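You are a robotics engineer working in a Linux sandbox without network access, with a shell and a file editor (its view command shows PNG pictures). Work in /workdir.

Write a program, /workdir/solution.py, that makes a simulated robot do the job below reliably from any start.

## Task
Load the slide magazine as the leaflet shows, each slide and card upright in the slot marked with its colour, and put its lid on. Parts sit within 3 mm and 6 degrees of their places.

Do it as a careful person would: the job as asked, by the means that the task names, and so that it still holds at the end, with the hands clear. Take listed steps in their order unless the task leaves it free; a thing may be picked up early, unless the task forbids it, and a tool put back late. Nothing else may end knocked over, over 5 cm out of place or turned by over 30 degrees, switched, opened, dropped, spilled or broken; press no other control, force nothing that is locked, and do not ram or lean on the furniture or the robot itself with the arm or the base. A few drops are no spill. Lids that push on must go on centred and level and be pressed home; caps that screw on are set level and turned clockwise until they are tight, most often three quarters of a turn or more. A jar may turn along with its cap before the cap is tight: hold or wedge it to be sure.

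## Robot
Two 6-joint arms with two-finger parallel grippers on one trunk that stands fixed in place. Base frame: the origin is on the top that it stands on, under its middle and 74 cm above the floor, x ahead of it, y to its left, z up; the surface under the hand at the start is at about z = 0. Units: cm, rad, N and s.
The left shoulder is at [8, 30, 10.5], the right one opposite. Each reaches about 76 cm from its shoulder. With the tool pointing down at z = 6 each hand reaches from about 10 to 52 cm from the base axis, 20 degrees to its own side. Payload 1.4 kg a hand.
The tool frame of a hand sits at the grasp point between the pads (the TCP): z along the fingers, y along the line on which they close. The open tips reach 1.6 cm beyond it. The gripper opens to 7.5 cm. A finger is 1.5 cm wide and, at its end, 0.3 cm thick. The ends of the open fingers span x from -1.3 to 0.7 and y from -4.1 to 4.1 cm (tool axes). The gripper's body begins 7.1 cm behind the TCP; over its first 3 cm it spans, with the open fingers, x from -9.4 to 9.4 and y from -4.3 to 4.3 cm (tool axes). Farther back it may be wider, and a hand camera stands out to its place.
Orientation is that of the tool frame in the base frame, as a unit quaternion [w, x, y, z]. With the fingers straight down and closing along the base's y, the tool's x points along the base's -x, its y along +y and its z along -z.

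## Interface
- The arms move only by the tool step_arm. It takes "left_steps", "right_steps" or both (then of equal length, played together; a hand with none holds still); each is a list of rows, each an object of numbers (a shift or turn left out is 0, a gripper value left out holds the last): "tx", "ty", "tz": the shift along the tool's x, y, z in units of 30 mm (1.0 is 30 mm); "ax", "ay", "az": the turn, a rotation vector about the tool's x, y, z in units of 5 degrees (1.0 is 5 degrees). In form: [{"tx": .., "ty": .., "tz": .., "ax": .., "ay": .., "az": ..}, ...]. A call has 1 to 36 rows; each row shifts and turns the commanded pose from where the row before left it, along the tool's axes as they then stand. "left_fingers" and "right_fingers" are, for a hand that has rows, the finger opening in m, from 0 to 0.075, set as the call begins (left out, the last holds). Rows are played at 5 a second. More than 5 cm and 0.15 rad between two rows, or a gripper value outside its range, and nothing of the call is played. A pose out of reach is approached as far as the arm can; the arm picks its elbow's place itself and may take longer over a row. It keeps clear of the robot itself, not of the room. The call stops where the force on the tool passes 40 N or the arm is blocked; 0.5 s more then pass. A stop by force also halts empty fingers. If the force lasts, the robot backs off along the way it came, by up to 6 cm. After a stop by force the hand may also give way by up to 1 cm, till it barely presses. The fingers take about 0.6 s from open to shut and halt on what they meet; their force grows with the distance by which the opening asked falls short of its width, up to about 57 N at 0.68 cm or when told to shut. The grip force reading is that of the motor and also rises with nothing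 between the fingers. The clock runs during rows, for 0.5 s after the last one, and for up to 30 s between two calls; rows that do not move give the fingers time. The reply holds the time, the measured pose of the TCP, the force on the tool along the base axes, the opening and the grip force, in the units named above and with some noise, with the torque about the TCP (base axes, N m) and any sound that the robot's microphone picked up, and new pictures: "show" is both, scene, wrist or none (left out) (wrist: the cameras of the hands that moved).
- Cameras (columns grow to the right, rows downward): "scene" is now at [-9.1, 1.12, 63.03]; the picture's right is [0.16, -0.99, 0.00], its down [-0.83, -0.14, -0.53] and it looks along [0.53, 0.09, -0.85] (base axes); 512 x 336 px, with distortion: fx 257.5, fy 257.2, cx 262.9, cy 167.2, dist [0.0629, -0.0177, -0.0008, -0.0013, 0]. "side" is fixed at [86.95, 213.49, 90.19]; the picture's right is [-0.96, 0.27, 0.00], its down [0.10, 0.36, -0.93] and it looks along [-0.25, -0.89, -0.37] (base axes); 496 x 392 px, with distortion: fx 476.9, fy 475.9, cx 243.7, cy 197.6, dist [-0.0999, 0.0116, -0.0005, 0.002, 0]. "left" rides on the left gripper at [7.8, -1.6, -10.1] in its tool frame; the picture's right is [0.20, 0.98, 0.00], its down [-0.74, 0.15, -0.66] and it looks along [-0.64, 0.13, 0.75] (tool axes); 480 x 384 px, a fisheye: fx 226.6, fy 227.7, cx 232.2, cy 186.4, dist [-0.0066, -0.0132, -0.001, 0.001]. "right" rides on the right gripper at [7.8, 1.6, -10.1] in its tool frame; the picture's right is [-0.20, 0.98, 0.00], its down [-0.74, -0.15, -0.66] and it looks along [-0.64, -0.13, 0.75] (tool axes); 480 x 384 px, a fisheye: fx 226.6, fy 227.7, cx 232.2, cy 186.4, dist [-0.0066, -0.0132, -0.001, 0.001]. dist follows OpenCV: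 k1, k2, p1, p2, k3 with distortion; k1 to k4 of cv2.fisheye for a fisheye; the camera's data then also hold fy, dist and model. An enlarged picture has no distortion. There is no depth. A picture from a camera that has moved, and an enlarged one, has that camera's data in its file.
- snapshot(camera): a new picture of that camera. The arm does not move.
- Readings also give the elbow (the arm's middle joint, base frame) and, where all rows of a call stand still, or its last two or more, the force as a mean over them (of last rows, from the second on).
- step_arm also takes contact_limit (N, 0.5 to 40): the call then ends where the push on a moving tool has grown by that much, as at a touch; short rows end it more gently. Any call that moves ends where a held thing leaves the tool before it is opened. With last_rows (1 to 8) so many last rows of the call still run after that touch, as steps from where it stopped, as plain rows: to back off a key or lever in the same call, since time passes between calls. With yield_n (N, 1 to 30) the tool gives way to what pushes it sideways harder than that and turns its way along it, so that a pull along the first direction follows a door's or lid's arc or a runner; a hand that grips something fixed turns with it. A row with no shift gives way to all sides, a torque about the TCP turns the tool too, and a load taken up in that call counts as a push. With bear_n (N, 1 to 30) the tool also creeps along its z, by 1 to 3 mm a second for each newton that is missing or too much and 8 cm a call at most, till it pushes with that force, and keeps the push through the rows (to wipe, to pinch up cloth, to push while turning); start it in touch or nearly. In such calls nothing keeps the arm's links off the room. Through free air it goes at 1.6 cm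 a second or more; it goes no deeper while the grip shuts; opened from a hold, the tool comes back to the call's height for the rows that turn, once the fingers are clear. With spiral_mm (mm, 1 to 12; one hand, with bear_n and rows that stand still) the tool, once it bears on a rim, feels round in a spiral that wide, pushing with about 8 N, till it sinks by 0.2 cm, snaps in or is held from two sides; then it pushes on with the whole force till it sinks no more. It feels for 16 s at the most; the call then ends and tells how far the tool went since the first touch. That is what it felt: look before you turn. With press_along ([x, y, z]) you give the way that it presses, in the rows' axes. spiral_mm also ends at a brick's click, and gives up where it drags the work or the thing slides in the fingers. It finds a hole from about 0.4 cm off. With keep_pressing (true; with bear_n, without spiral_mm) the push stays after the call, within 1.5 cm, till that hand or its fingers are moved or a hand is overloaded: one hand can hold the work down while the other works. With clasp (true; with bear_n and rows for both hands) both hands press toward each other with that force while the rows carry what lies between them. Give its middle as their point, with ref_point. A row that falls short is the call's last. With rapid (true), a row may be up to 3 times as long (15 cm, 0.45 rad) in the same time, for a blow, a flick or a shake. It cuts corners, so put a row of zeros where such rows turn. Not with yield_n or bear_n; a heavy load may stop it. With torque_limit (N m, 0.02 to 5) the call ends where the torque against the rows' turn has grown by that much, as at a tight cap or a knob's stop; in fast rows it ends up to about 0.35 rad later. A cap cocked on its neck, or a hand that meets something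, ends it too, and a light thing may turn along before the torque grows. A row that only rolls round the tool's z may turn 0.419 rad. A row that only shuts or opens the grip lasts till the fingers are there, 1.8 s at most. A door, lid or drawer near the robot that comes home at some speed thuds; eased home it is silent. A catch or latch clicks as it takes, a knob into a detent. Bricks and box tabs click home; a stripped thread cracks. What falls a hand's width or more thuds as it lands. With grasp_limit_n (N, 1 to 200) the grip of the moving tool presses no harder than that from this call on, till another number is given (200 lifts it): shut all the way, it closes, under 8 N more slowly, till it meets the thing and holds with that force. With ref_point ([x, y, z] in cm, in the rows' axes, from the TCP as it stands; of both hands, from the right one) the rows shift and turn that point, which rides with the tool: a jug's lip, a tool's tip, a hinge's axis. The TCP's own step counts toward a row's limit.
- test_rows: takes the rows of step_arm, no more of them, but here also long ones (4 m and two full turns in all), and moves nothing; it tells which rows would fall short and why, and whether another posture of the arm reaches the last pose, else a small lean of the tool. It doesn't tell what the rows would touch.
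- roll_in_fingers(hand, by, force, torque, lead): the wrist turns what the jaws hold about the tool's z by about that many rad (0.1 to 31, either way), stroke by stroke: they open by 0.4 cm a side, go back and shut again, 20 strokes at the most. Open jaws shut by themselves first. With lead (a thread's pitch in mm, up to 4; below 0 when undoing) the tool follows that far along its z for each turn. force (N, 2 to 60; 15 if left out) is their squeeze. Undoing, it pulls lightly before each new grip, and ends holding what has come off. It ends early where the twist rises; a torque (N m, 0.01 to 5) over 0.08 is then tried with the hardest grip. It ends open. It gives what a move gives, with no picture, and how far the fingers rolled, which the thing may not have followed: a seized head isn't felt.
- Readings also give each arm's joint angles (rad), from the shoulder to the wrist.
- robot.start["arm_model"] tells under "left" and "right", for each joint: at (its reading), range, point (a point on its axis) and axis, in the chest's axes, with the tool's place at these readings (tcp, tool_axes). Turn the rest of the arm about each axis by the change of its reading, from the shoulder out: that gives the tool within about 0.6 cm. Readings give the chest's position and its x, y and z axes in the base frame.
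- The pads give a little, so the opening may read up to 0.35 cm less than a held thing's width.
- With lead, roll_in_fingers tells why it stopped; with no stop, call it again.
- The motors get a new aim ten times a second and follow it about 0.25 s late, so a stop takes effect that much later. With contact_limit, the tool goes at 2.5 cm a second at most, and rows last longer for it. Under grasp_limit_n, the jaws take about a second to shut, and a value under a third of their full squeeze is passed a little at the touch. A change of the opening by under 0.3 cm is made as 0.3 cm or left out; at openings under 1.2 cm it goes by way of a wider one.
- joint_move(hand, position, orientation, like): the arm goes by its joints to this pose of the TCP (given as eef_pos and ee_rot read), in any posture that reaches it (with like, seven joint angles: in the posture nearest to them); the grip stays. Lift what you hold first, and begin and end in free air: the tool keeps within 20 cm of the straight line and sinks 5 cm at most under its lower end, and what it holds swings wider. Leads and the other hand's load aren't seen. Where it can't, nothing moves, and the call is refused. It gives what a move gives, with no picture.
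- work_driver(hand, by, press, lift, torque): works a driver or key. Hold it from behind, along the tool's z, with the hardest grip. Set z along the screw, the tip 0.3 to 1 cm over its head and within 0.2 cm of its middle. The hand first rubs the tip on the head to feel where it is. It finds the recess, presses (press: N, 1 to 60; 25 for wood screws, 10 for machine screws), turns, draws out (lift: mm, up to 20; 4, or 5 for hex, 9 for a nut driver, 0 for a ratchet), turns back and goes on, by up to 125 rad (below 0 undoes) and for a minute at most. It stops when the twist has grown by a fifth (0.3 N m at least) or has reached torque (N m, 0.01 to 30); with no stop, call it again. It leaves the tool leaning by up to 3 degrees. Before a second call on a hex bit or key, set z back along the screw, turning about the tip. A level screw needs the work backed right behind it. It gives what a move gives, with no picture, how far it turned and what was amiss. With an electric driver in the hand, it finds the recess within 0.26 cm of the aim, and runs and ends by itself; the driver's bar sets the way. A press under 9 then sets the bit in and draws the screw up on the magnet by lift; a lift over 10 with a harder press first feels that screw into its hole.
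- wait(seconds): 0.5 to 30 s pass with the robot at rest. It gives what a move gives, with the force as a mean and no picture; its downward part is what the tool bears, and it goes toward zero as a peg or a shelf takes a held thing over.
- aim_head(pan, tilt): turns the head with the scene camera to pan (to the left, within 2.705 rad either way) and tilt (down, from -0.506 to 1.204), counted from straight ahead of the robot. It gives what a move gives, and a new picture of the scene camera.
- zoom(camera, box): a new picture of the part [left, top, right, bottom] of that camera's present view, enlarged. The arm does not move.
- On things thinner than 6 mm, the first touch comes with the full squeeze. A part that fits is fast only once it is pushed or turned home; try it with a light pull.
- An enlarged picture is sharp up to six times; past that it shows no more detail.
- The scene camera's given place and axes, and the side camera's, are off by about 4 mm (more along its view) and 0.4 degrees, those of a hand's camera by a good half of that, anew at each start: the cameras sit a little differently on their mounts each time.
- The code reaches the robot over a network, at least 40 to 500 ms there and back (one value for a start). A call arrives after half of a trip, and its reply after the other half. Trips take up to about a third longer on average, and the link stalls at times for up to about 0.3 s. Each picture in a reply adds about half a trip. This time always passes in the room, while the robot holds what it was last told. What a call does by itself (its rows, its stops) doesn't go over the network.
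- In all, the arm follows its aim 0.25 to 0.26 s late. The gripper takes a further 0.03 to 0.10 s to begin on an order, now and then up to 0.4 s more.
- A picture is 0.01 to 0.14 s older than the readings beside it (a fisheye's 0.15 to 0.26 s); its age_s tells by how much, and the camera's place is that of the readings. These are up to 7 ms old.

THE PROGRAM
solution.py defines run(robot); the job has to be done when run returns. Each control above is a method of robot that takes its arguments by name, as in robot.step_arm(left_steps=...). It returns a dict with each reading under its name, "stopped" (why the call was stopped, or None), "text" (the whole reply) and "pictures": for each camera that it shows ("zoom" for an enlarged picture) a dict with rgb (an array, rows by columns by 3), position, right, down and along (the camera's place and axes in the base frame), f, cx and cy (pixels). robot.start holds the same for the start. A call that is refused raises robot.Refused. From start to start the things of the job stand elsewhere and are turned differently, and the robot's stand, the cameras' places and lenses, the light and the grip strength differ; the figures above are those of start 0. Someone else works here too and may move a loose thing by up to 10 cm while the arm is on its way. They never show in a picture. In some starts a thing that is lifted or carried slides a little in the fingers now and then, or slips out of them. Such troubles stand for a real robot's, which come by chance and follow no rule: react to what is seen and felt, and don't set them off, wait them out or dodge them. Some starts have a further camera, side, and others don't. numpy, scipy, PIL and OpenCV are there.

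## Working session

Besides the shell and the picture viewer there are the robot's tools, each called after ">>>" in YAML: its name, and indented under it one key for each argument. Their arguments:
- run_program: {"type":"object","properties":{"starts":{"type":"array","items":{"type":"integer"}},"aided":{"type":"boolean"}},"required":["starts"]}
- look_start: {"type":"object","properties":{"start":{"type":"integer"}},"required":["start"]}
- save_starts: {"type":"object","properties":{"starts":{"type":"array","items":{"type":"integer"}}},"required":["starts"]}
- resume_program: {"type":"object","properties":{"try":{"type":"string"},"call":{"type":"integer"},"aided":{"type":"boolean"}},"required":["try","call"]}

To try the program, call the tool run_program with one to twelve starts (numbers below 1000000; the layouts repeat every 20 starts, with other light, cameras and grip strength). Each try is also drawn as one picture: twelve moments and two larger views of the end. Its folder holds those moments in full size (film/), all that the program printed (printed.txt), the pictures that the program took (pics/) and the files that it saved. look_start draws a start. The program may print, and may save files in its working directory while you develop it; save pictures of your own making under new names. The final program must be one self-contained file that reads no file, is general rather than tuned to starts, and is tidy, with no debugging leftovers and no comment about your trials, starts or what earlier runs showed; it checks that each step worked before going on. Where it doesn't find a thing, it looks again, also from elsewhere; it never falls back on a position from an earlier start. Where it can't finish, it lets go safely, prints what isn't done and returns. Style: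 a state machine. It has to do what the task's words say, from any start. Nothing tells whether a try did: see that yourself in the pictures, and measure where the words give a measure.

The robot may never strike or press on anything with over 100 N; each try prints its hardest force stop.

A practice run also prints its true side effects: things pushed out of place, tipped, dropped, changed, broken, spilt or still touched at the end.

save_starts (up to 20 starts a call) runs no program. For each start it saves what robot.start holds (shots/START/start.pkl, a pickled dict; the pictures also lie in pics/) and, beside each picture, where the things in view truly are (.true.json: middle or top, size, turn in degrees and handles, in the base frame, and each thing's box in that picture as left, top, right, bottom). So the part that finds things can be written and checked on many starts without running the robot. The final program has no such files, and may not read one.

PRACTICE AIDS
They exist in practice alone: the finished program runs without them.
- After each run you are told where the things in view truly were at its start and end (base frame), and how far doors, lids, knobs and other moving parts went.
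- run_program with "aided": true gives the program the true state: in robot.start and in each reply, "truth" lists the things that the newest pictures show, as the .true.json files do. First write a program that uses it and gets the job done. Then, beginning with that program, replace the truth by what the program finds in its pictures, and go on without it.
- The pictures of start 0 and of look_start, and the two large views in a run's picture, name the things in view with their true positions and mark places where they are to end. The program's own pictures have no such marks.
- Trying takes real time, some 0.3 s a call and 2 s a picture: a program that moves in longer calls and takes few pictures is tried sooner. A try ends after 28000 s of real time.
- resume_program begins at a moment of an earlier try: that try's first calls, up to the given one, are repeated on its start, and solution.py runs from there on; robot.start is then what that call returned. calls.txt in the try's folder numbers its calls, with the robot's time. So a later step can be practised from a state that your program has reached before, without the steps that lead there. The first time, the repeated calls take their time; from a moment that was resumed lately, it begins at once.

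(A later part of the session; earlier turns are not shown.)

```bash
cd /workdir/dev; cat mock0.py lib.py reach.py pl.py fv.py; ls; ls ../runs ../shots
```

```text
import sys
from lib import *
class Mock:
    class Refused(Exception): pass
    def __init__(s,n):
        s.start=start(n);s.C={h:Chain(s.start,h) for h in('left','right')};s.q={h:np.array(s.start[h+'_joint angles'])[JOINTS] for h in s.C};s.o={h:7.5 for h in s.C};s.t=truth(n)
    def rep(s):
        r=dict(stopped=None,truth=s.t)
        for h in s.C: r.update({h+'_joint angles':np.insert(s.q[h],2,0),h+'_eef_pos':s.C[h].forward(s.q[h])[:3,3],h+'_opening':s.o[h],h+'_gripper_force':0,h+'_ft_force':[0,0,0]})
        return r
    def joint_move(s,**k): return s.rep()
    wait=joint_move
    def step_arm(s,**k):
        for h,C in s.C.items():
            T=C.forward(s.q[h])
            for r in k.get(h+'_steps',[]):
                v=np.array(list(r.values()))*ROW_UNITS;assert np.linalg.norm(v[:3])<5 and np.linalg.norm(v[3:])<.15;T=T@twist(v)
            s.q[h],room=C.inverse(T);assert room>0
        return s.rep()
    def aim_head(s,**k): return s.snapshot('scene')
    def snapshot(s,camera): return dict(s.rep(),pictures={camera:s.start['pictures'][camera]})
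    def zoom(s,camera,box):
        p=dict(s.start['pictures'][camera])
        if camera in s.C:
            T=s.C[camera].forward(s.q[camera])@s.C[camera].camera;p.update(position=T[:3,3],right=T[:3,0],down=T[:3,1],along=T[:3,2])
        return dict(pictures=dict(zoom=p),truth=s.t)
if __name__=='__main__':
    exec(open('../solution.py').read());Belief.learn=lambda *a:None;run(Mock(int(sys.argv[1])))
import os,glob,json,pickle,sys
D0=os.path.dirname(os.path.abspath(__file__)) if '__file__' in globals() else '/workdir/dev'
for _f in sorted(glob.glob('/workdir/dev/p[0-9]*.py')): exec(compile(open(_f).read(),_f,'exec'))
from mont import mont
from truth import truth,start
def rundir(run): return glob.glob(f'/workdir/runs/{run:03d}_*')[0]
def load(run,n):
    f=glob.glob(f'{rundir(run)}/pics/{n:03d}_*.png')[0]
    c=json.load(open(f[:-3]+'json'));c['rgb']=cv2.imread(f)[...,::-1].copy();return Picture(c)
def draw(F,T,s=2,im=None,col=(0,255,0)):
    if im is None: im=cv2.resize(F.picture.rgb[...,::-1],None,fx=s,fy=s,interpolation=cv2.INTER_CUBIC)
    e,span,n=F.pieces(T);uv=F.picture.pixels(apply(T,e[:,:3]))
    for a,b in zip(uv-span*.7,uv+span*.7):
        cv2.line(im,tuple(np.round(((a+.5)*s-.5)*16).astype(int).tolist()),tuple(np.round(((b+.5)*s-.5)*16).astype(int).tolist()),col,1,cv2.LINE_AA,4)
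    return im
MARKS='brown grey pink green purple orange card black teal red white blue yellow card'.split()
def vec(T): return np.round(np.r_[T[:3,3],np.degrees(turn_of(T[:3,:3]))],2)
np.set_printoptions(suppress=True,linewidth=170)
from lib import *
from truth import *
RORDER='brown grey pink green purple orange cardA black teal red white blue yellow cardB'.split()
SEAT=dict(brown=('A',12,0),green=('A',4,0),cardA=('A',-4,0),orange=('A',-12,0),pink=('A',8,1),grey=('A',0,1),red=('A',-8,1),black=('B',-12,0),yellow=('B',-4,0),blue=('B',4,0),cardB=('B',12,0),teal=('B',-8,1),white=('B',0,1),purple=('B',8,1))
def layout(s):
    T={t['name']:t for t in truth(s)}
    P=lambda t,z=0:flat(*t['centre'][:2],np.radians(t['yaw']),z)
    racks=dict(A=P(T['grey slide'])@shift(0,-3.3),B=P(T['white slide'])@shift(0,-3.3))
    sl={n:racks[r]@shift(x,3.3 if b else -3.3,4.5 if b else 3.3) for n,(r,x,b) in SEAT.items()}
    return racks,sl,P(T['slide magazine']),P(T['magazine lid'])
def grasp(th,gx,depth=1.0):
    R=turn([0,th,0])@np.diag([1.,-1,-1])
    return pose(R,np.array([gx,0,2.5-depth])-R@[0,0,TIP])
def clear(C,q,op,boxes):
    c,r=C.balls(q,C.hand_balls(op))
    d=c[...,2]-r
    d[...,:2]=9
    for b in boxes: d=np.minimum(d,b.distance(c)-r)
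    return d.min(-1)
def rng(a,ok):
    return f'{a[ok].min():.0f}..{a[ok].max():.0f}' if ok.any() else '-'
if __name__=='__main__':
  ths=np.arange(-40,91,2.5)
  for s in range(19):
    st=start(s);racks,sl,mag,lid=layout(s)
    Cs={h:Chain(st,h) for h in('left','right')}
    fixed=[Box.spanning([-15,-4.6,0],[15,4.6,2]).at(r) for r in racks.values()]+[Box.spanning([-15,2.3,0],[15,4.3,3.2]).at(r) for r in racks.values()]
    fixed+=[Box.spanning([-3.4,-5.6,0],[3.4,7.2,3.8]).at(mag),Box.spanning([-3.3,-6.4,0],[3.3,6.4,6.5]).at(lid),Box.spanning([-4.5,-4.5,0],[4.5,4.5,6]),Box(pose(turn([0,-.2,0]),(-6,0,30)),[2.5,2.5,31])]
    out=[]
    for k,n in enumerate(ORDER):
        boxes=fixed+[Box(sl[m],[2.5,.15,2.5]) for m in ORDER[k+1:]]
        txt=[];direct=[]
        for h,C in Cs.items():
            pick=np.zeros(len(ths),bool);place=pick.copy()
            G=np.array([grasp(np.radians(t),np.clip(t/30,0,1.5)) for t in ths])
            for F in (np.eye(4),HALF_TURN):
                for tgt,acc in ((sl[n],pick),(mag@shift(0,6-.8*k,5.2),place)):
                    ok=np.ones(len(ths),bool)
                    for dz in (0,3):
                        q,room=C.inverse(shift(0,0,dz)@tgt@F@G)
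                        ok&=(room>0.08)&(clear(C,q,1.5,boxes)>0.3)
                    acc|=ok
            txt.append(h[0]+' pick '+rng(ths,pick)+' place '+rng(ths,place))
            if (pick&place).any(): direct.append(np.abs(ths[pick&place]).min())
        out.append(f'{n}:{min(direct):.0f}' if direct else f'\n     !!{n} {txt}\n')
    print(s,' '.join(out))
"""plans for all layouts from the truth"""
from lib import *
import reach
from mock0 import Mock
def build(s):
    racks,sl,mag,lid=reach.layout(s);c=Cell(Mock(s));S=np.eye(6)*1e-6
    for a in c.arms: a.read=a.parked.copy();a.tuned=True
    add=lambda cls,n,sh,T,h=None:(c.things.append(cls(c.belief,n,sh,T,S,h)),c.things[-1])[1]
    c.magazine=add(Thing,'magazine',magazine_shape(),mag);c.lid=add(Lid,'lid',lid_shape(),lid)
    for T in racks.values(): add(Thing,'rack',rack_shape(),T)
    c.slides=[add(Slide,n,slide_shape(n),sl[m]) for n,m in zip(ORDER,reach.RORDER)]
    for k,p in enumerate(c.slides): p.seat=slot(k)
    return c
def describe(p):
    if p.cost==np.inf: return f'!!!!{p.part.name}'
    z=p.grip.T[:3,2];x=p.grip.T[:3,0];t=np.degrees(np.arcsin(-x[2]))
    return f"{p.part.name[:3]}:{p.arm.hand[0]}{t:.0f}{'E' if p.grip.width>2 else ''}"+(f'({p.cost:.1f})' if p.cost>2.5 else '')
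if __name__=='__main__':
  for s in [int(a) for a in sys.argv[1:]] or range(19):
    c=build(s);out=[]
    for part in c.slides+[c.lid]:
        p=Planner(c,part).direct(part.T);out.append(describe(p));part.put(part.seat,np.eye(6)*1e-6,c.magazine)
    print(s,' '.join(out))
"""fv.py run[:start] cols scale fit numbers -> v/a.png"""
from lib import *
def rdir(a):
    r,_,s=a.partition(':');return sorted(glob.glob(f'/workdir/runs/{int(r):03d}_start{s or "*"}'))[0]
def pic(d,n):
    calls=[int(l.split()[0]) for l in open(d+'/calls.txt') if l.split()[-1] in('zoom','snapshot','aim_head')]
    fs=sorted((f for f in glob.glob(f'{d}/pics/*.png') if '/000_' not in f),key=lambda f:int(os.path.basename(f).split('_')[0]))
    f=fs[calls.index(n)-len(calls)]
    c=json.load(open(f[:-3]+'json'));c['rgb']=cv2.imread(f)[...,::-1].copy();return Picture(c)
def shape_of(n): return {'magazine':magazine_shape,'rack':rack_shape,'lid':lid_shape}.get(n,lambda:slide_shape(n))()
def fit(d,k):
    z=dict(np.load(f'{d}/fits/{k:04d}.npz'));z['name']=str(z['name']);z['pic']=pic(d,int(z['n']))
    hide=[Box(h[:16].reshape(4,4),h[16:]) for h in z['hide']];shape=shape_of(z['name']);kids=list(zip(z.get('kids',[]),z.get('kidT',[])))
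    if z['name']=='rack' and 'kids' not in z:
        from reach import SEAT
        rk='A' if (z['eye']@z['T'])[0,3]>40 else 'B';keep=[]
        for b in hide:
            L=inv(z['T'])@b.T
            if abs(b.half[1]-.13)<.01 and abs(abs(L[1,3])-3.3)<.5 and abs(L[0,3])<14:
                if b.half[0]>2: kids+=[(n.rstrip('AB'),shift(x,3.3 if u else -3.3,4.5 if u else 3.3)) for n,(r,x,u) in SEAT.items() if r==rk and abs(x-L[0,3])<1 and u==(L[1,3]>0)]
            else: keep.append(b)
        hide=keep
    if kids: shape=loaded(shape,[(str(n),T) for n,T in kids])
    z['F']=Fitter(z['pic'],shape,z['T'],hide);return z
if __name__=='__main__':
    d=rdir(sys.argv[1]);ims=[];s=float(sys.argv[3])
    for a in sys.argv[4:]:
        z=fit(d,int(a.rstrip('r')));im=cv2.resize(z['pic'].rgb[...,::-1],None,fx=s,fy=s,interpolation=cv2.INTER_CUBIC if s>1 else cv2.INTER_AREA)
        if os.environ.get('REFIT'): m=z['F'].find(z['S']);z['fit'],z['score']=m.T,m.score
        if a[-1]!='r': draw(z['F'],z['T'],s,im,(0,0,255));draw(z['F'],z['fit'],s,im)
        ims.append(cv2.putText(im,f"{a} {z['name']} {z['score']:.2f}",(3,16),0,.5,(255,0,255),2))
    mont(ims,int(sys.argv[2]),'/workdir/v/a.png')
b.sh
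c1.py
c2.py
c3.py
c4.py
c5.py
cal.pkl
cal2.pkl
calib.py
devlog.py
e1.py
e2.py
e3.py
e4.py
e5.py
e6.py
e7.py
f1.py
fv.py
k1.py
k2.py
k3.py
k4.py
k5.py
k6.py
kin0.py
lib.py
m1.py
m2.py
m3.py
m4.py
mT.pkl
magT.pkl
mock.py
mock0.py
mont.py
old_p3.txt
old_p4.txt
out.pkl
p0_head.py
p1_geom.py
p2_kin.py
p3_fit.py
p4_kit.py
p5_belief.py
p6_arm.py
p7_cell.py
p8_plan.py
p9_job.py
pl.py
reach.py
reach2.py
rf.py
sh.py
shots.pkl
t1.py
t2.py
t3.py
truth.py
util.py
../runs:
002_start0
003_start0
004_start0
005_start0
005_start7
006_start8
007_start8
008_start8
009_start8
010_start8
011_start8
012_start13
012_start17
012_start2
012_start4
012_start9
013_start8
014_start8
015_start2
015_start8
016_start8

../shots:
0
1
10
11
12
13
14
15
16
17
18
2
3
4
5
6
7
8
9
```

```bash
cd /workdir; sed -n 1,140p runs/015_start8/log.txt | cut -c1-210
```

```text
[0 0s] SURVEY 
[12 20s] CHOOSE 
[12 20s] TUNE left brown op=7.49
[14 30s]   #1   magazine s=0.79 c=0.84 n=164 d=[ 1.12 -0.9  -0.14 -0.75 -2.5   0.52] sd=[1.85 2.21 1.15] 0.6s
[16 33s]   #2   magazine s=0.82 c=0.94 n=164 d=[ 0.03  0.02 -0.02  0.03 -0.02  0.02] sd=[0.18 0.15 0.12] 0.4s
[16 33s] CHOOSE left brown op=2.46
[16 33s] APPROACH left brown op=2.46 grip=[  0.6    0.     3.16 175.73   0.   -38.96] cost=0.06 q=[0.06 0.47 1.47 1.02 1.97 1.14]
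[18 36s]   #3   rack     s=0.59 c=0.57 n=287 d=[-0.53 -0.08 -0.11 -0.45 -0.11  0.56] sd=[1.46 1.44 0.11] 0.9s
[18 36s]   #4 W rack     s=0.59 c=0.57 n=287 d=[-0.53 -0.08 -0.11 -0.45 -0.11  0.56] sd=[1.89 1.87 0.11] 0.9s
[18 36s]   #5   brown    s=0.69 c=0.00 n=26 d=[ 0.08  0.   -0.01  0.33  0.02  0.04] sd=[0.25 0.08 0.05] 0.1s
[18 36s] GRASP left brown op=2.46
[20 40s]   #6   rack     s=0.47 c=0.62 n=94 d=[ 0.01 -0.03 -0.04 -0.06  0.03  0.06] sd=[0.07 0.08 0.07] 0.6s
[20 40s]   #7   brown    s=0.66 c=0.00 n=24 d=[ 0.05  0.02 -0.03 -0.12  0.05  0.03] sd=[0.08 0.05 0.05] 0.1s
[21 42s]     nudge [ 0.07 -0.15  0.24 -0.18 -0.47 -0.45] -> [ 0.09 -0.   -0.17 -0.04  0.2  -0.73] [-3 13 -4 -1  3 -9] lag [-10  23   9  -9 -13  -8] [-1 17 10 -5 18 -4] [-1.6, 0.3, 1.5]
[24 48s]   #8   brown    s=0.88 c=0.00 n=20 d=[-0.09 -0.02 -0.01 -0.07  0.87 -0.04] sd=[0.12 0.04 0.1 ] 0.1s
[24 48s] CARRY left brown op=0.2 off=[-14.17 -11.87   6.74  -0.39   0.84  19.77]
[26 50s]   #9   brown    s=0.86 c=0.00 n=20 d=[ 0.   -0.   -0.01 -0.03  0.01 -0.01] sd=[0.06 0.03 0.07] 0.1s
[27 50s]   #10   magazine s=0.80 c=0.93 n=161 d=[-0.05  0.06  0.01  0.18 -0.02  0.01] sd=[0.14 0.15 0.07] 0.4s
[27 50s] ALIGN left brown op=0.2 off=[-0.11 -0.69  6.75 -0.12  0.15  0.35]
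[29 54s]   #11   brown    s=0.83 c=0.00 n=20 d=[-0.01 -0.    0.   -0.01  0.07 -0.  ] sd=[0.06 0.03 0.06] 0.1s
[30 54s]   #12   magazine s=0.81 c=0.94 n=148 d=[-0.01  0.02 -0.01  0.07  0.04  0.05] sd=[0.11 0.12 0.06] 0.5s
[31 56s]     nudge [-0.17  0.03 -0.34  0.45  0.66 -0.02] -> [-0.01  0.11 -0.27  0.35  0.25  0.77] [-2 -1  0 -1  5 12] lag [  4   4  17 -20 -11   7] [  5 -23   6  -5  12  12] [0.7, 0.3, -0.1]
[32 58s]     nudge [-0.01  0.11 -0.27  0.35  0.25  0.77] -> [ 0.08  0.16 -0.22  0.28  0.15  0.88] [-2  0 -2  0 -2  0] lag [  5 -23   6  -5  12  12] [  5 -30   8  -5 -12   4] [1.3, -0.3, 0.0]
[33 59s]     nudge [ 0.08  0.16 -0.22  0.28  0.15  0.88] -> [-0.03  0.11  0.04  0.07  0.16  0.21] [  0  -8   2   0  -5 -12] lag [  5 -30   8  -5 -12   4] [  3 -29   4  -5 -16  -6] [3.1, -1.6, 0.0]
[34 60s]     nudge [-0.03  0.11  0.04  0.07  0.16  0.21] -> [-0.09 -0.1  -0.03 -0.47  0.34  0.5 ] [ 0  1  0  0 -9  7] lag [  3 -29   4  -5 -16  -6] [  3  -9   4  -5 -10  11] [2.3, -0.9, 0.7]
[35 61s]     nudge [-0.09 -0.1  -0.03 -0.47  0.34  0.5 ] -> [-0.1  -0.2   0.01 -0.58  0.21  0.65] [ 2 -1  0  0  3  5] lag [  3  -9   4  -5 -10  11] [ 1 -7  4 -5 17  9] [0.5, -1.7, -0.4]
[35 61s] INSERT left brown op=0.2 off=[ 0.16  0.13  2.66  1.25 -0.22  0.65]
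[36 63s]     dip 1.18 [ 0.17  0.19  2.66  1.25 -0.22  0.65] -> [ 0.14  0.15  2.18  0.62 -0.31  0.67] [ 0 13 -2  0  2  0] lag [ 1 -7  4 -5 17  9] [ 1 31  6 -5  5  4] [-16  16] [-0.5, 0.7, 4.3]
[37 65s]     dip 0.84 [ 0.14  0.15  2.18  0.62 -0.31  0.67] -> [ 0.05  0.11  2.18  0.62 -0.31  0.79] [-2  0  0  0  0  0] lag [ 1 31  6 -5  5  4] [ 3 36  6 -5  5  4] [-16  16] [-1.0, 0.0, 4.2]
[38 65s]   #13   brown    s=0.85 c=0.00 n=20 d=[ 0.01 -0.01  0.   -0.03 -0.06 -0.  ] sd=[0.06 0.03 0.06] 0.1s
[39 65s]   #14   magazine s=0.80 c=0.94 n=149 d=[-0.04 -0.05 -0.03  0.05  0.02  0.  ] sd=[0.11 0.11 0.05] 0.4s
[39 65s] RELEASE left brown op=0.2 off=[ 0.21  0.09  2.12  0.43 -0.34  0.72]
[42 69s]   #15   magazine s=0.81 c=0.95 n=149 d=[ 0.03  0.07 -0.01  0.07 -0.07 -0.02] sd=[0.1  0.11 0.05] 0.4s
[43 69s]   #16   brown    s=0.39 c=0.00 n=20 d=[ 0.02  0.09 -0.02 -1.58 -0.01  0.01] sd=[0.08 0.06 0.05] 0.1s
[43 69s]   #17 W brown    s=0.80 c=0.00 n=18 d=[  0.15  -0.1    0.75  -3.11 -36.51   5.29] sd=[0.41 0.31 0.6 ] 0.1s
[43 69s] CHOOSE left brown op=0.82 off=[  0.15  -0.1    0.74  -3.1  -36.49   5.26]
[43 69s] APPROACH left grey op=0.82 grip=[  2.57   0.     3.05 166.3    0.   -68.88] cost=0.79 q=[0.02 0.77 1.04 0.94 2.27 1.01]
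[45 74s]   #18   rack     s=0.68 c=0.55 n=264 d=[-0.01  0.13 -0.05  0.34  0.09 -0.24] sd=[0.23 0.35 0.2 ] 0.7s
[45 74s]   #19   grey     s=0.88 c=0.00 n=23 d=[ 0.01 -0.01  0.    0.2   0.    0.01] sd=[0.25 0.07 0.04] 0.1s
[45 74s] GRASP left grey op=2.42
[47 77s]   #20   rack     s=0.53 c=0.48 n=178 d=[ 0.05 -0.07  0.03  0.06  0.15  0.02] sd=[0.08 0.08 0.07] 0.7s
[47 77s]   #21   grey     s=0.84 c=0.00 n=22 d=[ 0.01 -0.03  0.02  0.05  0.   -0.1 ] sd=[0.12 0.04 0.04] 0.1s
[48 79s]     nudge [-0.01 -0.01 -0.44 -0.04  0.37 -0.07] -> [ 0.16  0.07 -0.34 -0.15  0.24 -0.1 ] [ -2   5 -13   4  -3  -2] lag [ -9 -19   3  -5   7  -8] [ -1 -32  16  -9  10 -11] [1.3, 0.4, -0.7]
[49 80s]     nudge [ 0.16  0.07 -0.34 -0.15  0.24 -0.1 ] -> [ 0.07  0.07  0.52 -0.13 -0.37 -0.18] [  0 -19   2   5  -2  -2] lag [ -1 -32  16  -9  10 -11] [ -1 -22   5  14 -11  -2] [3.1, -1.0, 0.4]
[50 82s]     nudge [ 0.07  0.07  0.52 -0.13 -0.37 -0.18] -> [-0.02  0.02  0.17 -0.21  0.4  -0.55] [ 0  7 -2  4 -5 -7] lag [ -1 -22   5  14 -11  -2] [ -1  20   7   1 -10  -5] [-2.1, -0.5, 1.1]
[53 87s]   #22   grey     s=0.78 c=0.00 n=16 d=[-0.03  0.    0.05  0.02  0.09 -0.06] sd=[0.11 0.04 0.1 ] 0.1s
[53 87s] CARRY left grey op=0.2 off=[-27.63  -9.18   6.92  -0.03   0.28  19.61]
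[55 91s]   #23   grey     s=0.89 c=0.00 n=16 d=[ 0.   -0.    0.01 -0.02 -0.02 -0.03] sd=[0.09 0.03 0.06] 0.1s
[56 91s]   #24   magazine s=0.77 c=0.94 n=151 d=[-0.04 -0.09  0.08  0.03  0.06 -0.11] sd=[0.18 0.18 0.11] 0.4s
[56 91s] ALIGN left grey op=0.2 off=[ 0.08 -0.54  6.09 -0.67 -0.41  0.32]
[58 94s]   #25   grey     s=0.81 c=0.00 n=16 d=[ 0.01 -0.01  0.01  0.01 -0.07 -0.07] sd=[0.09 0.03 0.05] 0.1s
[59 94s]   #26   magazine s=0.77 c=0.95 n=132 d=[ 0.01  0.05 -0.01  0.01  0.07 -0.  ] sd=[0.11 0.12 0.06] 0.4s
[60 96s]     nudge [-0.25 -0.07 -0.28  0.11  0.42  0.01] -> [ 0.09  0.14 -0.08 -0.11 -0.71  1.08] [-4 -2  1 -4 11 19] lag [  1  13  12 -15  16   1] [  5 -19   6  -2  15   8] [1.9, -1.1, 0.1]
[61 97s]     nudge [ 0.09  0.14 -0.08 -0.11 -0.71  1.08] -> [ 0.03  0.22 -0.08  0.18 -0.49  0.85] [ 0  0  0  2 -2 -6] lag [  5 -19   6  -2  15   8] [  3 -24   6  -4 -16 -12] [1.7, -2.2, 0.7]
[62 99s]     nudge [ 0.03  0.22 -0.08  0.18 -0.49  0.85] -> [-0.14  0.14 -0.18  0.25  0.26  0.12] [  0   0   0   0  -9 -16] lag [  3 -24   6  -4 -16 -12] [  3 -28   6 -19 -17 -14] [1.8, -1.2, -0.5]
[63 100s]     nudge [-0.14  0.14 -0.18  0.25  0.26  0.12] -> [ 0.09 -0.04  0.13 -0.31 -0.46  0.12] [ 0 -7  0 -9  0  0] lag [  3 -28   6 -19 -17 -14] [  3 -25   6 -16  -5  -4] [0.9, -1.6, -0.2]
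[64 101s]     nudge [ 0.09 -0.04  0.13 -0.31 -0.46  0.12] -> [ 0.12 -0.05  0.1  -0.06 -0.27 -0.37] [  0   1   0  -4   0 -12] lag [  3 -25   6 -16  -5  -4] [ 3 21  6 -2 -5 -7] [-0.5, 0.0, 1.1]
[64 101s] INSERT left grey op=0.2 off=[-0.06  0.18  2.71  1.25  0.3  -0.37]
[65 103s]     dip 1.22 [-0.07  0.24  2.71  1.25  0.3  -0.37] -> [-0.06 -0.08  1.48 -0.52  0.15 -0.36] [ 0 27  7 -3  2  0] lag [ 3 21  6 -2 -5 -7] [ 3 21 -1  1 -7 -4] [-17  19] [-1.3, 1.3, 0.4]
[66 105s]     dip 0.58 [-0.06 -0.08  1.48 -0.52  0.15 -0.36] -> [-0.11 -0.07  1.04 -1.    0.2  -0.34] [ 0 12  0 -4  2  0] lag [ 3 21 -1  1 -7 -4] [ 3 21 -1  5 -7 -4] [-17  19] [-0.3, 1.0, 0.4]
[67 105s]   #27   grey     s=0.73 c=0.00 n=8 d=[ 0.   -0.01  0.    0.    0.01 -0.07] sd=[0.09 0.03 0.05] 0.1s
[68 105s]   #28   magazine s=0.79 c=0.95 n=129 d=[-0.05 -0.03  0.01 -0.01  0.08 -0.11] sd=[0.11 0.11 0.06] 0.4s
[68 105s] RELEASE left grey op=0.2 off=[ 0.15  0.03  0.97 -1.08  0.14 -0.37]
[71 109s]   #29   magazine s=0.78 c=0.95 n=132 d=[-0.04 -0.01  0.05 -0.04  0.06  0.15] sd=[0.1  0.11 0.05] 0.4s
[72 109s]   #30   grey     s=0.63 c=0.00 n=18 d=[ 0.06  0.02 -0.05 -0.32  0.4  -0.16] sd=[0.08 0.06 0.05] 0.1s
[72 109s] CHOOSE left grey op=1.01 off=[ 0.04  0.01 -0.02 -0.28  0.35 -0.1 ]
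[72 109s] APPROACH left pink op=1.01 grip=[  0.97   0.     3.09 169.14   0.   -61.56] cost=0.25 q=[0.12 0.71 1.1  1.06 2.22 1.15]
[74 113s]   #31   rack     s=0.65 c=0.42 n=294 d=[-0.05  0.06 -0.09  0.12 -0.18 -0.15] sd=[0.13 0.14 0.09] 0.8s
[74 113s]   #32   pink     s=0.85 c=0.00 n=23 d=[ 0.09 -0.01 -0.    0.04  0.02 -0.  ] sd=[0.25 0.07 0.05] 0.1s
[74 113s] GRASP left pink op=2.42
[76 116s]   #33   rack     s=0.61 c=0.39 n=171 d=[0.04 0.01 0.03 0.17 0.05 0.11] sd=[0.07 0.08 0.06] 0.7s
[76 116s]   #34   pink     s=0.76 c=0.00 n=23 d=[-0.01 -0.01  0.01  0.09 -0.14  0.01] sd=[0.1  0.04 0.04] 0.1s
[79 122s]   #35   pink     s=0.80 c=0.00 n=20 d=[-0.06  0.01  0.07 -0.    0.12  0.07] sd=[0.11 0.03 0.1 ] 0.1s
[79 122s] CARRY left pink op=0.2 off=[-20.15  -5.63   6.72  -0.11   0.15  20.42]
[81 126s]   #36   pink     s=0.73 c=0.00 n=21 d=[-0.01  0.    0.   -0.09  0.02 -0.01] sd=[0.07 0.03 0.05] 0.1s
[82 126s]   #37   magazine s=0.80 c=0.94 n=148 d=[ 0.01  0.01  0.04  0.09  0.02 -0.01] sd=[0.14 0.14 0.07] 0.5s
[82 126s] ALIGN left pink op=0.2 off=[ 0.02 -0.68  6.17 -0.58 -0.4   0.07]
[84 129s]   #38   pink     s=0.67 c=0.00 n=20 d=[-0.   -0.   -0.   -0.07  0.01 -0.06] sd=[0.07 0.03 0.05] 0.1s
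[84 129s]   #39 W pink     s=0.69 c=0.00 n=20 d=[-0.02 -0.    0.1  -0.01  2.07 -0.08] sd=[0.52 0.03 0.41] 0.2s
[85 129s]   #40   magazine s=0.75 c=0.87 n=136 d=[ 0.02  0.04 -0.03 -0.01  0.04 -0.02] sd=[0.11 0.11 0.06] 0.5s
[85 129s]   #41 W magazine s=0.75 c=0.87 n=136 d=[ 0.02  0.04 -0.03 -0.02  0.03 -0.02] sd=[1.2  1.21 0.06] 0.6s
[86 132s]     nudge [-0.1  -0.07 -0.33 -0.06  0.13 -0.03] -> [ 0.03  0.15 -0.15 -0.06 -0.21  0.1 ] [-5 -6  4 -5  3 -4] lag [ 3 17  3 -2 19  7] [  8 -19   0   3  21   9] [3.3, -2.3, 0.2]
[87 133s]     nudge [ 0.03  0.15 -0.15 -0.06 -0.21  0.1 ] -> [-0.01  0.19 -0.15  0.04 -0.14  0.11] [ 0  0  0  2 -2  0] lag [  8 -19   0   3  21   9] [  3 -24   0   1 -15   5] [1.4, -0.8, 0.1]
[88 134s]     nudge [-0.01  0.19 -0.15  0.04 -0.14  0.11] -> [ 0.01 -0.05  0.06 -0.91 -0.55  0.59] [ 0 -7  0  0 -8 13] lag [  3 -24   0   1 -15   5] [  3 -22   0   1 -14   3] [2.4, -1.3, 0.6]
[88 134s] INSERT left pink op=0.2 off=[-0.    0.07  2.68  2.04  0.    0.59]
[89 136s]     dip 1.18 [-0.    0.16  2.68  2.04  0.    0.59] -> [ 0.05  0.03  1.79  0.72 -0.12  0.51] [ 2 23  0  0  3  0] lag [  3 -22   0   1 -14   3] [ 1 26  0  1 -8  3] [-18  21] [-1.2, 2.4, 2.0]
[90 138s]     dip 0.81 [ 0.05  0.03  1.79  0.72 -0.12  0.51] -> [ 0.02 -0.05  1.14 -0.14 -0.2   0.54] [ 0 17  0 -2  2  0] lag [ 1 26  0  1 -8  3] [ 1 24  0  3 -7  3] [-18  21] [-0.1, -0.5, 1.7]
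[91 138s]   #42   pink     s=0.81 c=0.00 n=12 d=[ 0.   -0.   -0.    0.    0.   -0.07] sd=[0.07 0.03 0.04] 0.1s
[92 138s]   #43   magazine s=0.76 c=0.96 n=136 d=[-0.03 -0.04 -0.01 -0.06  0.08  0.03] sd=[0.11 0.11 0.05] 0.4s
[92 138s] RELEASE left pink op=0.2 off=[ 0.2  -0.01  1.08 -0.2  -0.23  0.41]
[95 143s]   #44   magazine s=0.78 c=0.94 n=144 d=[-0.04  0.    0.04  0.05  0.04  0.09] sd=[0.1  0.11 0.05] 0.5s
[96 143s]   #45   pink     s=0.74 c=0.00 n=18 d=[ 0.03 -0.   -0.02 -0.04  0.17  0.15] sd=[0.08 0.06 0.05] 0.1s
[96 143s] CHOOSE left pink op=1.01 off=[ 0.02 -0.   -0.01 -0.02  0.15  0.12]
[96 143s] APPROACH left green op=1.01 grip=[  0.6    0.     3.16 175.73   0.   -38.96] cost=0.06 q=[-0.12  0.62  1.24  1.03  1.93  0.96]
[98 147s]   #46   rack     s=0.66 c=0.69 n=204 d=[ 0.19 -0.02 -0.02 -0.23 -0.09 -0.21] sd=[0.15 0.15 0.09] 0.7s
[98 147s]   #47   green    s=0.74 c=0.00 n=23 d=[-0.    0.05 -0.01 -0.62 -0.03  0.11] sd=[0.26 0.07 0.04] 0.1s
[98 147s] GRASP left green op=2.42
[100 150s]   #48   rack     s=0.43 c=0.49 n=74 d=[ 0.01  0.01 -0.03  0.07  0.05  0.31] sd=[0.08 0.07 0.06] 0.6s
[100 150s]   #49   green    s=0.64 c=0.00 n=22 d=[-0.01  0.01  0.    0.13 -0.03  0.03] sd=[0.08 0.04 0.04] 0.1s
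[103 156s]   #50   green    s=0.75 c=0.00 n=21 d=[-0.07  0.    0.05 -0.04  0.18  0.07] sd=[0.11 0.03 0.1 ] 0.1s
[103 156s] CARRY left green op=0.23 off=[-21.68 -12.24   6.67  -0.61   0.18  20.4 ]
[105 160s]   #51   green    s=0.77 c=0.00 n=20 d=[-0.01  0.    0.01 -0.02  0.08  0.02] sd=[0.09 0.03 0.06] 0.1s
[106 160s]   #52   magazine s=0.81 c=0.93 n=156 d=[ 0.05  0.03  0.02  0.1  -0.04 -0.13] sd=[0.15 0.15 0.07] 0.5s
[106 160s] ALIGN left green op=0.23 off=[-0.04 -0.63  6.45 -0.32 -0.06  0.49]
[108 163s]   #53   green    s=0.64 c=0.00 n=21 d=[-0.01  0.    0.    0.01  0.05  0.  ] sd=[0.07 0.03 0.06] 0.1s
[108 163s]   #54 W green    s=0.79 c=0.00 n=20 d=[-0.07 -0.    0.06 -0.    1.4  -0.  ] sd=[0.51 0.03 0.41] 0.1s
[109 163s]   #55   magazine s=0.81 c=0.94 n=140 d=[ 0.04  0.07 -0.04  0.06  0.02 -0.1 ] sd=[0.11 0.11 0.05] 0.4s
[110 165s]     nudge [ 0.07  0.14 -0.12  1.03 -0.84  0.21] -> [ 0.13  0.16 -0.09  0.8  -0.8   0.24] [-3  0 -2  0 -6 -2] lag [  6  17  11  -7 -10   6] [  6  11   8  -3 -12   6] [0.2, 1.5, 0.8]
[111 166s]     nudge [ 0.13  0.16 -0.09  0.8  -0.8   0.24] -> [ 0.   -0.05 -0.13  0.33 -0.45 -0.13] [  0   0   0   0 -11  -5] lag [  6  11   8  -3 -12   6] [  3  11   6  -3 -11 -11] [-1.0, -0.6, 0.7]
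[111 166s] INSERT left green op=0.23 off=[ 0.03  0.1   2.48  1.04  0.9  -0.13]
[112 169s]     dip 0.98 [-0.01  0.15  2.48  1.04  0.9  -0.13] -> [-0.07 -0.01  1.39 -0.45  0.66 -0.09] [ 0 28  0 -2  5  0] lag [  3  11   6  -3 -11 -11] [  3  18   6  -1 -11  -4] [-20  21] [-0.6, 0.0, 0.2]
[113 170s]     dip 0.49 [-0.07 -0.01  1.39 -0.45  0.66 -0.09] -> [-0.06 -0.05  0.73 -1.24  0.49 -0.14] [ 1 17  0 -3  2  0] lag [  3  18   6  -1 -11  -4] [ 2 16  6  2 -8 -4] [-20  21] [-0.4, 0.8, 0.7]
[114 170s]   #56   green    s=0.70 c=0.00 n=12 d=[ 0.    0.   -0.01  0.   -0.03  0.04] sd=[0.11 0.03 0.14] 0.1s
[115 170s]   #57   magazine s=0.76 c=0.94 n=142 d=[-0.05 -0.05  0.02 -0.01  0.05 -0.01] sd=[0.1  0.1  0.05] 0.4s
[115 170s] RELEASE left green op=0.23 off=[ 0.11  0.03  0.69 -1.31  0.47 -0.1 ]
[118 174s]   #58   magazine s=0.82 c=0.95 n=141 d=[-0.04  0.02  0.04  0.07 -0.02  0.08] sd=[0.1  0.11 0.05] 0.4s
[119 174s]   #59   green    s=0.76 c=0.00 n=16 d=[ 0.06 -0.01 -0.02  0.23  0.29 -0.18] sd=[0.07 0.06 0.05] 0.1s
[119 174s] CHOOSE left green op=0.82 off=[ 0.04 -0.01 -0.01  0.23  0.25 -0.12]
[119 174s] APPROACH left purple op=0.82 grip=[ -0.6    0.     3.16   0.   155.    -0.  ] cost=0.06 q=[ 1.11  0.36  1.58  1.    1.19 -1.06]
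[121 182s]   #60   rack     s=0.69 c=0.82 n=155 d=[ 0.15  0.45 -0.09 -0.03 -1.19 -0.22] sd=[1.32 1.29 0.08] 0.9s
[121 182s]   #61   purple   s=0.78 c=0.00 n=23 d=[-0.02  0.    0.01  0.05 -0.11  0.15] sd=[0.25 0.08 0.05] 0.1s
[121 182s] GRASP left purple op=2.42
[123 186s]   #62   rack     s=0.71 c=0.71 n=64 d=[-0.05 -0.01  0.01 -0.03 -0.01  0.19] sd=[0.09 0.08 0.05] 0.6s
[123 186s]   #63   purple   s=0.70 c=0.00 n=23 d=[-0.    0.01  0.01 -0.1   0.01  0.  ] sd=[0.08 0.05 0.05] 0.1s
[124 188s]     nudge [-0.08 -0.11 -0.16  0.28  0.07 -0.47] -> [-0.14  0.01 -0.1   0.38 -0.09  0.25] [ 2 -9  9 -6  9 15] lag [ -3  11  20 -13 -12  -3] [ -5 -16  -3   2  15  10] [-0.6, 0.2, -1.2]
[125 189s]     nudge [-0.14  0.01 -0.1   0.38 -0.09  0.25] -> [-0.    0.03 -0.12  0.37 -0.61 -0.25] [  0   0   0   0   6 -11] lag [ -5 -16  -3   2  15  10] [ -3 -23  -3   2  14  -8] [-0.2, -1.4, -0.4]
[128 194s]   #64   purple   s=0.70 c=0.00 n=19 d=[ 0.09  0.01  0.12  0.03  0.15 -0.04] sd=[0.11 0.03 0.1 ] 0.1s
[128 194s] CARRY left purple op=0.23 off=[ -31.85    0.25    6.68    0.25   -0.22 -170.64]
[130 201s]   #65   purple   s=0.82 c=0.00 n=20 d=[ 0.05  0.02  0.03  0.   -0.41 -0.09] sd=[0.08 0.03 0.07] 0.1s
[131 201s]   #66   magazine s=0.81 c=0.83 n=150 d=[ 0.04  0.04 -0.03  0.06 -0.07  0.06] sd=[0.15 0.14 0.06] 0.5s
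[131 201s] ALIGN left purple op=0.23 off=[-0.06  0.67  6.74  0.11 -0.42 -0.31]
[133 205s]   #67   purple   s=0.71 c=0.00 n=20 d=[ 0.01  0.02  0.02 -0.01 -0.09 -0.05] sd=[0.06 0.03 0.06] 0.1s
[134 205s]   #68   magazine s=0.82 c=0.94 n=141 d=[ 0.05  0.04 -0.01  0.01  0.04 -0.09] sd=[0.11 0.11 0.05] 0.5s
[135 207s]     nudge [-0.11  0.14 -0.12  0.29  0.24  0.33] -> [ 0.1   0.02 -0.16 -0.23  0.04  0.32] [-4  1  0 -9 -7 -3] lag [  1  18  12 -13 -13   4] [  5   9   6 -10  -9   7] [-0.1, 0.3, 1.4]
[136 208s]     nudge [ 0.1   0.02 -0.16 -0.23  0.04  0.32] -> [ 0.05 -0.1  -0.02 -0.47  0.14 -0.54] [  0  -4   0  -2  -7 -15] lag [  5   9   6 -10  -9   7] [  3 -20   6  -2 -10 -10] [1.8, -1.5, 0.4]
[137 209s]     nudge [ 0.05 -0.1  -0.02 -0.47  0.14 -0.54] -> [-0.    0.06 -0.1  -0.1   0.52 -1.37] [ -2   2   0   0   0 -18] lag [  3 -20   6  -2 -10 -10] [  5 -12   6  -2  -6  -3] [1.3, -0.7, 0.4]
[137 209s] INSERT left purple op=0.23 off=[ 0.08 -0.04  2.5  -0.69  0.1  -1.36]
[138 211s]     dip 0.99 [ 0.08 -0.07  2.5  -0.69  0.1  -1.36] -> [ 0.05  0.04  1.95  0.13  0.39 -1.52] [ 0 14  0  0  0 -3] lag [  5 -12   6  -2  -6  -3] [ 3 32  6 -2 -6  0] [-20  21] [-0.1, 0.2, 5.3]
[139 213s]     dip 0.78 [ 0.05  0.04  1.95  0.13  0.39 -1.52] -> [ 0.01 -0.05  2.01  0.02  0.3  -1.57] [ 2  0 -2  0  1  1] lag [ 3 32  6 -2 -6  0] [ 1 41  8 -2 -7 -1] [-20  21] [-2.3, 1.6, 5.3]
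[140 213s]   #69   purple   s=0.66 c=0.00 n=18 d=[-0.    0.02  0.01  0.    0.01 -0.04] sd=[0.06 0.03 0.06] 0.1s
```

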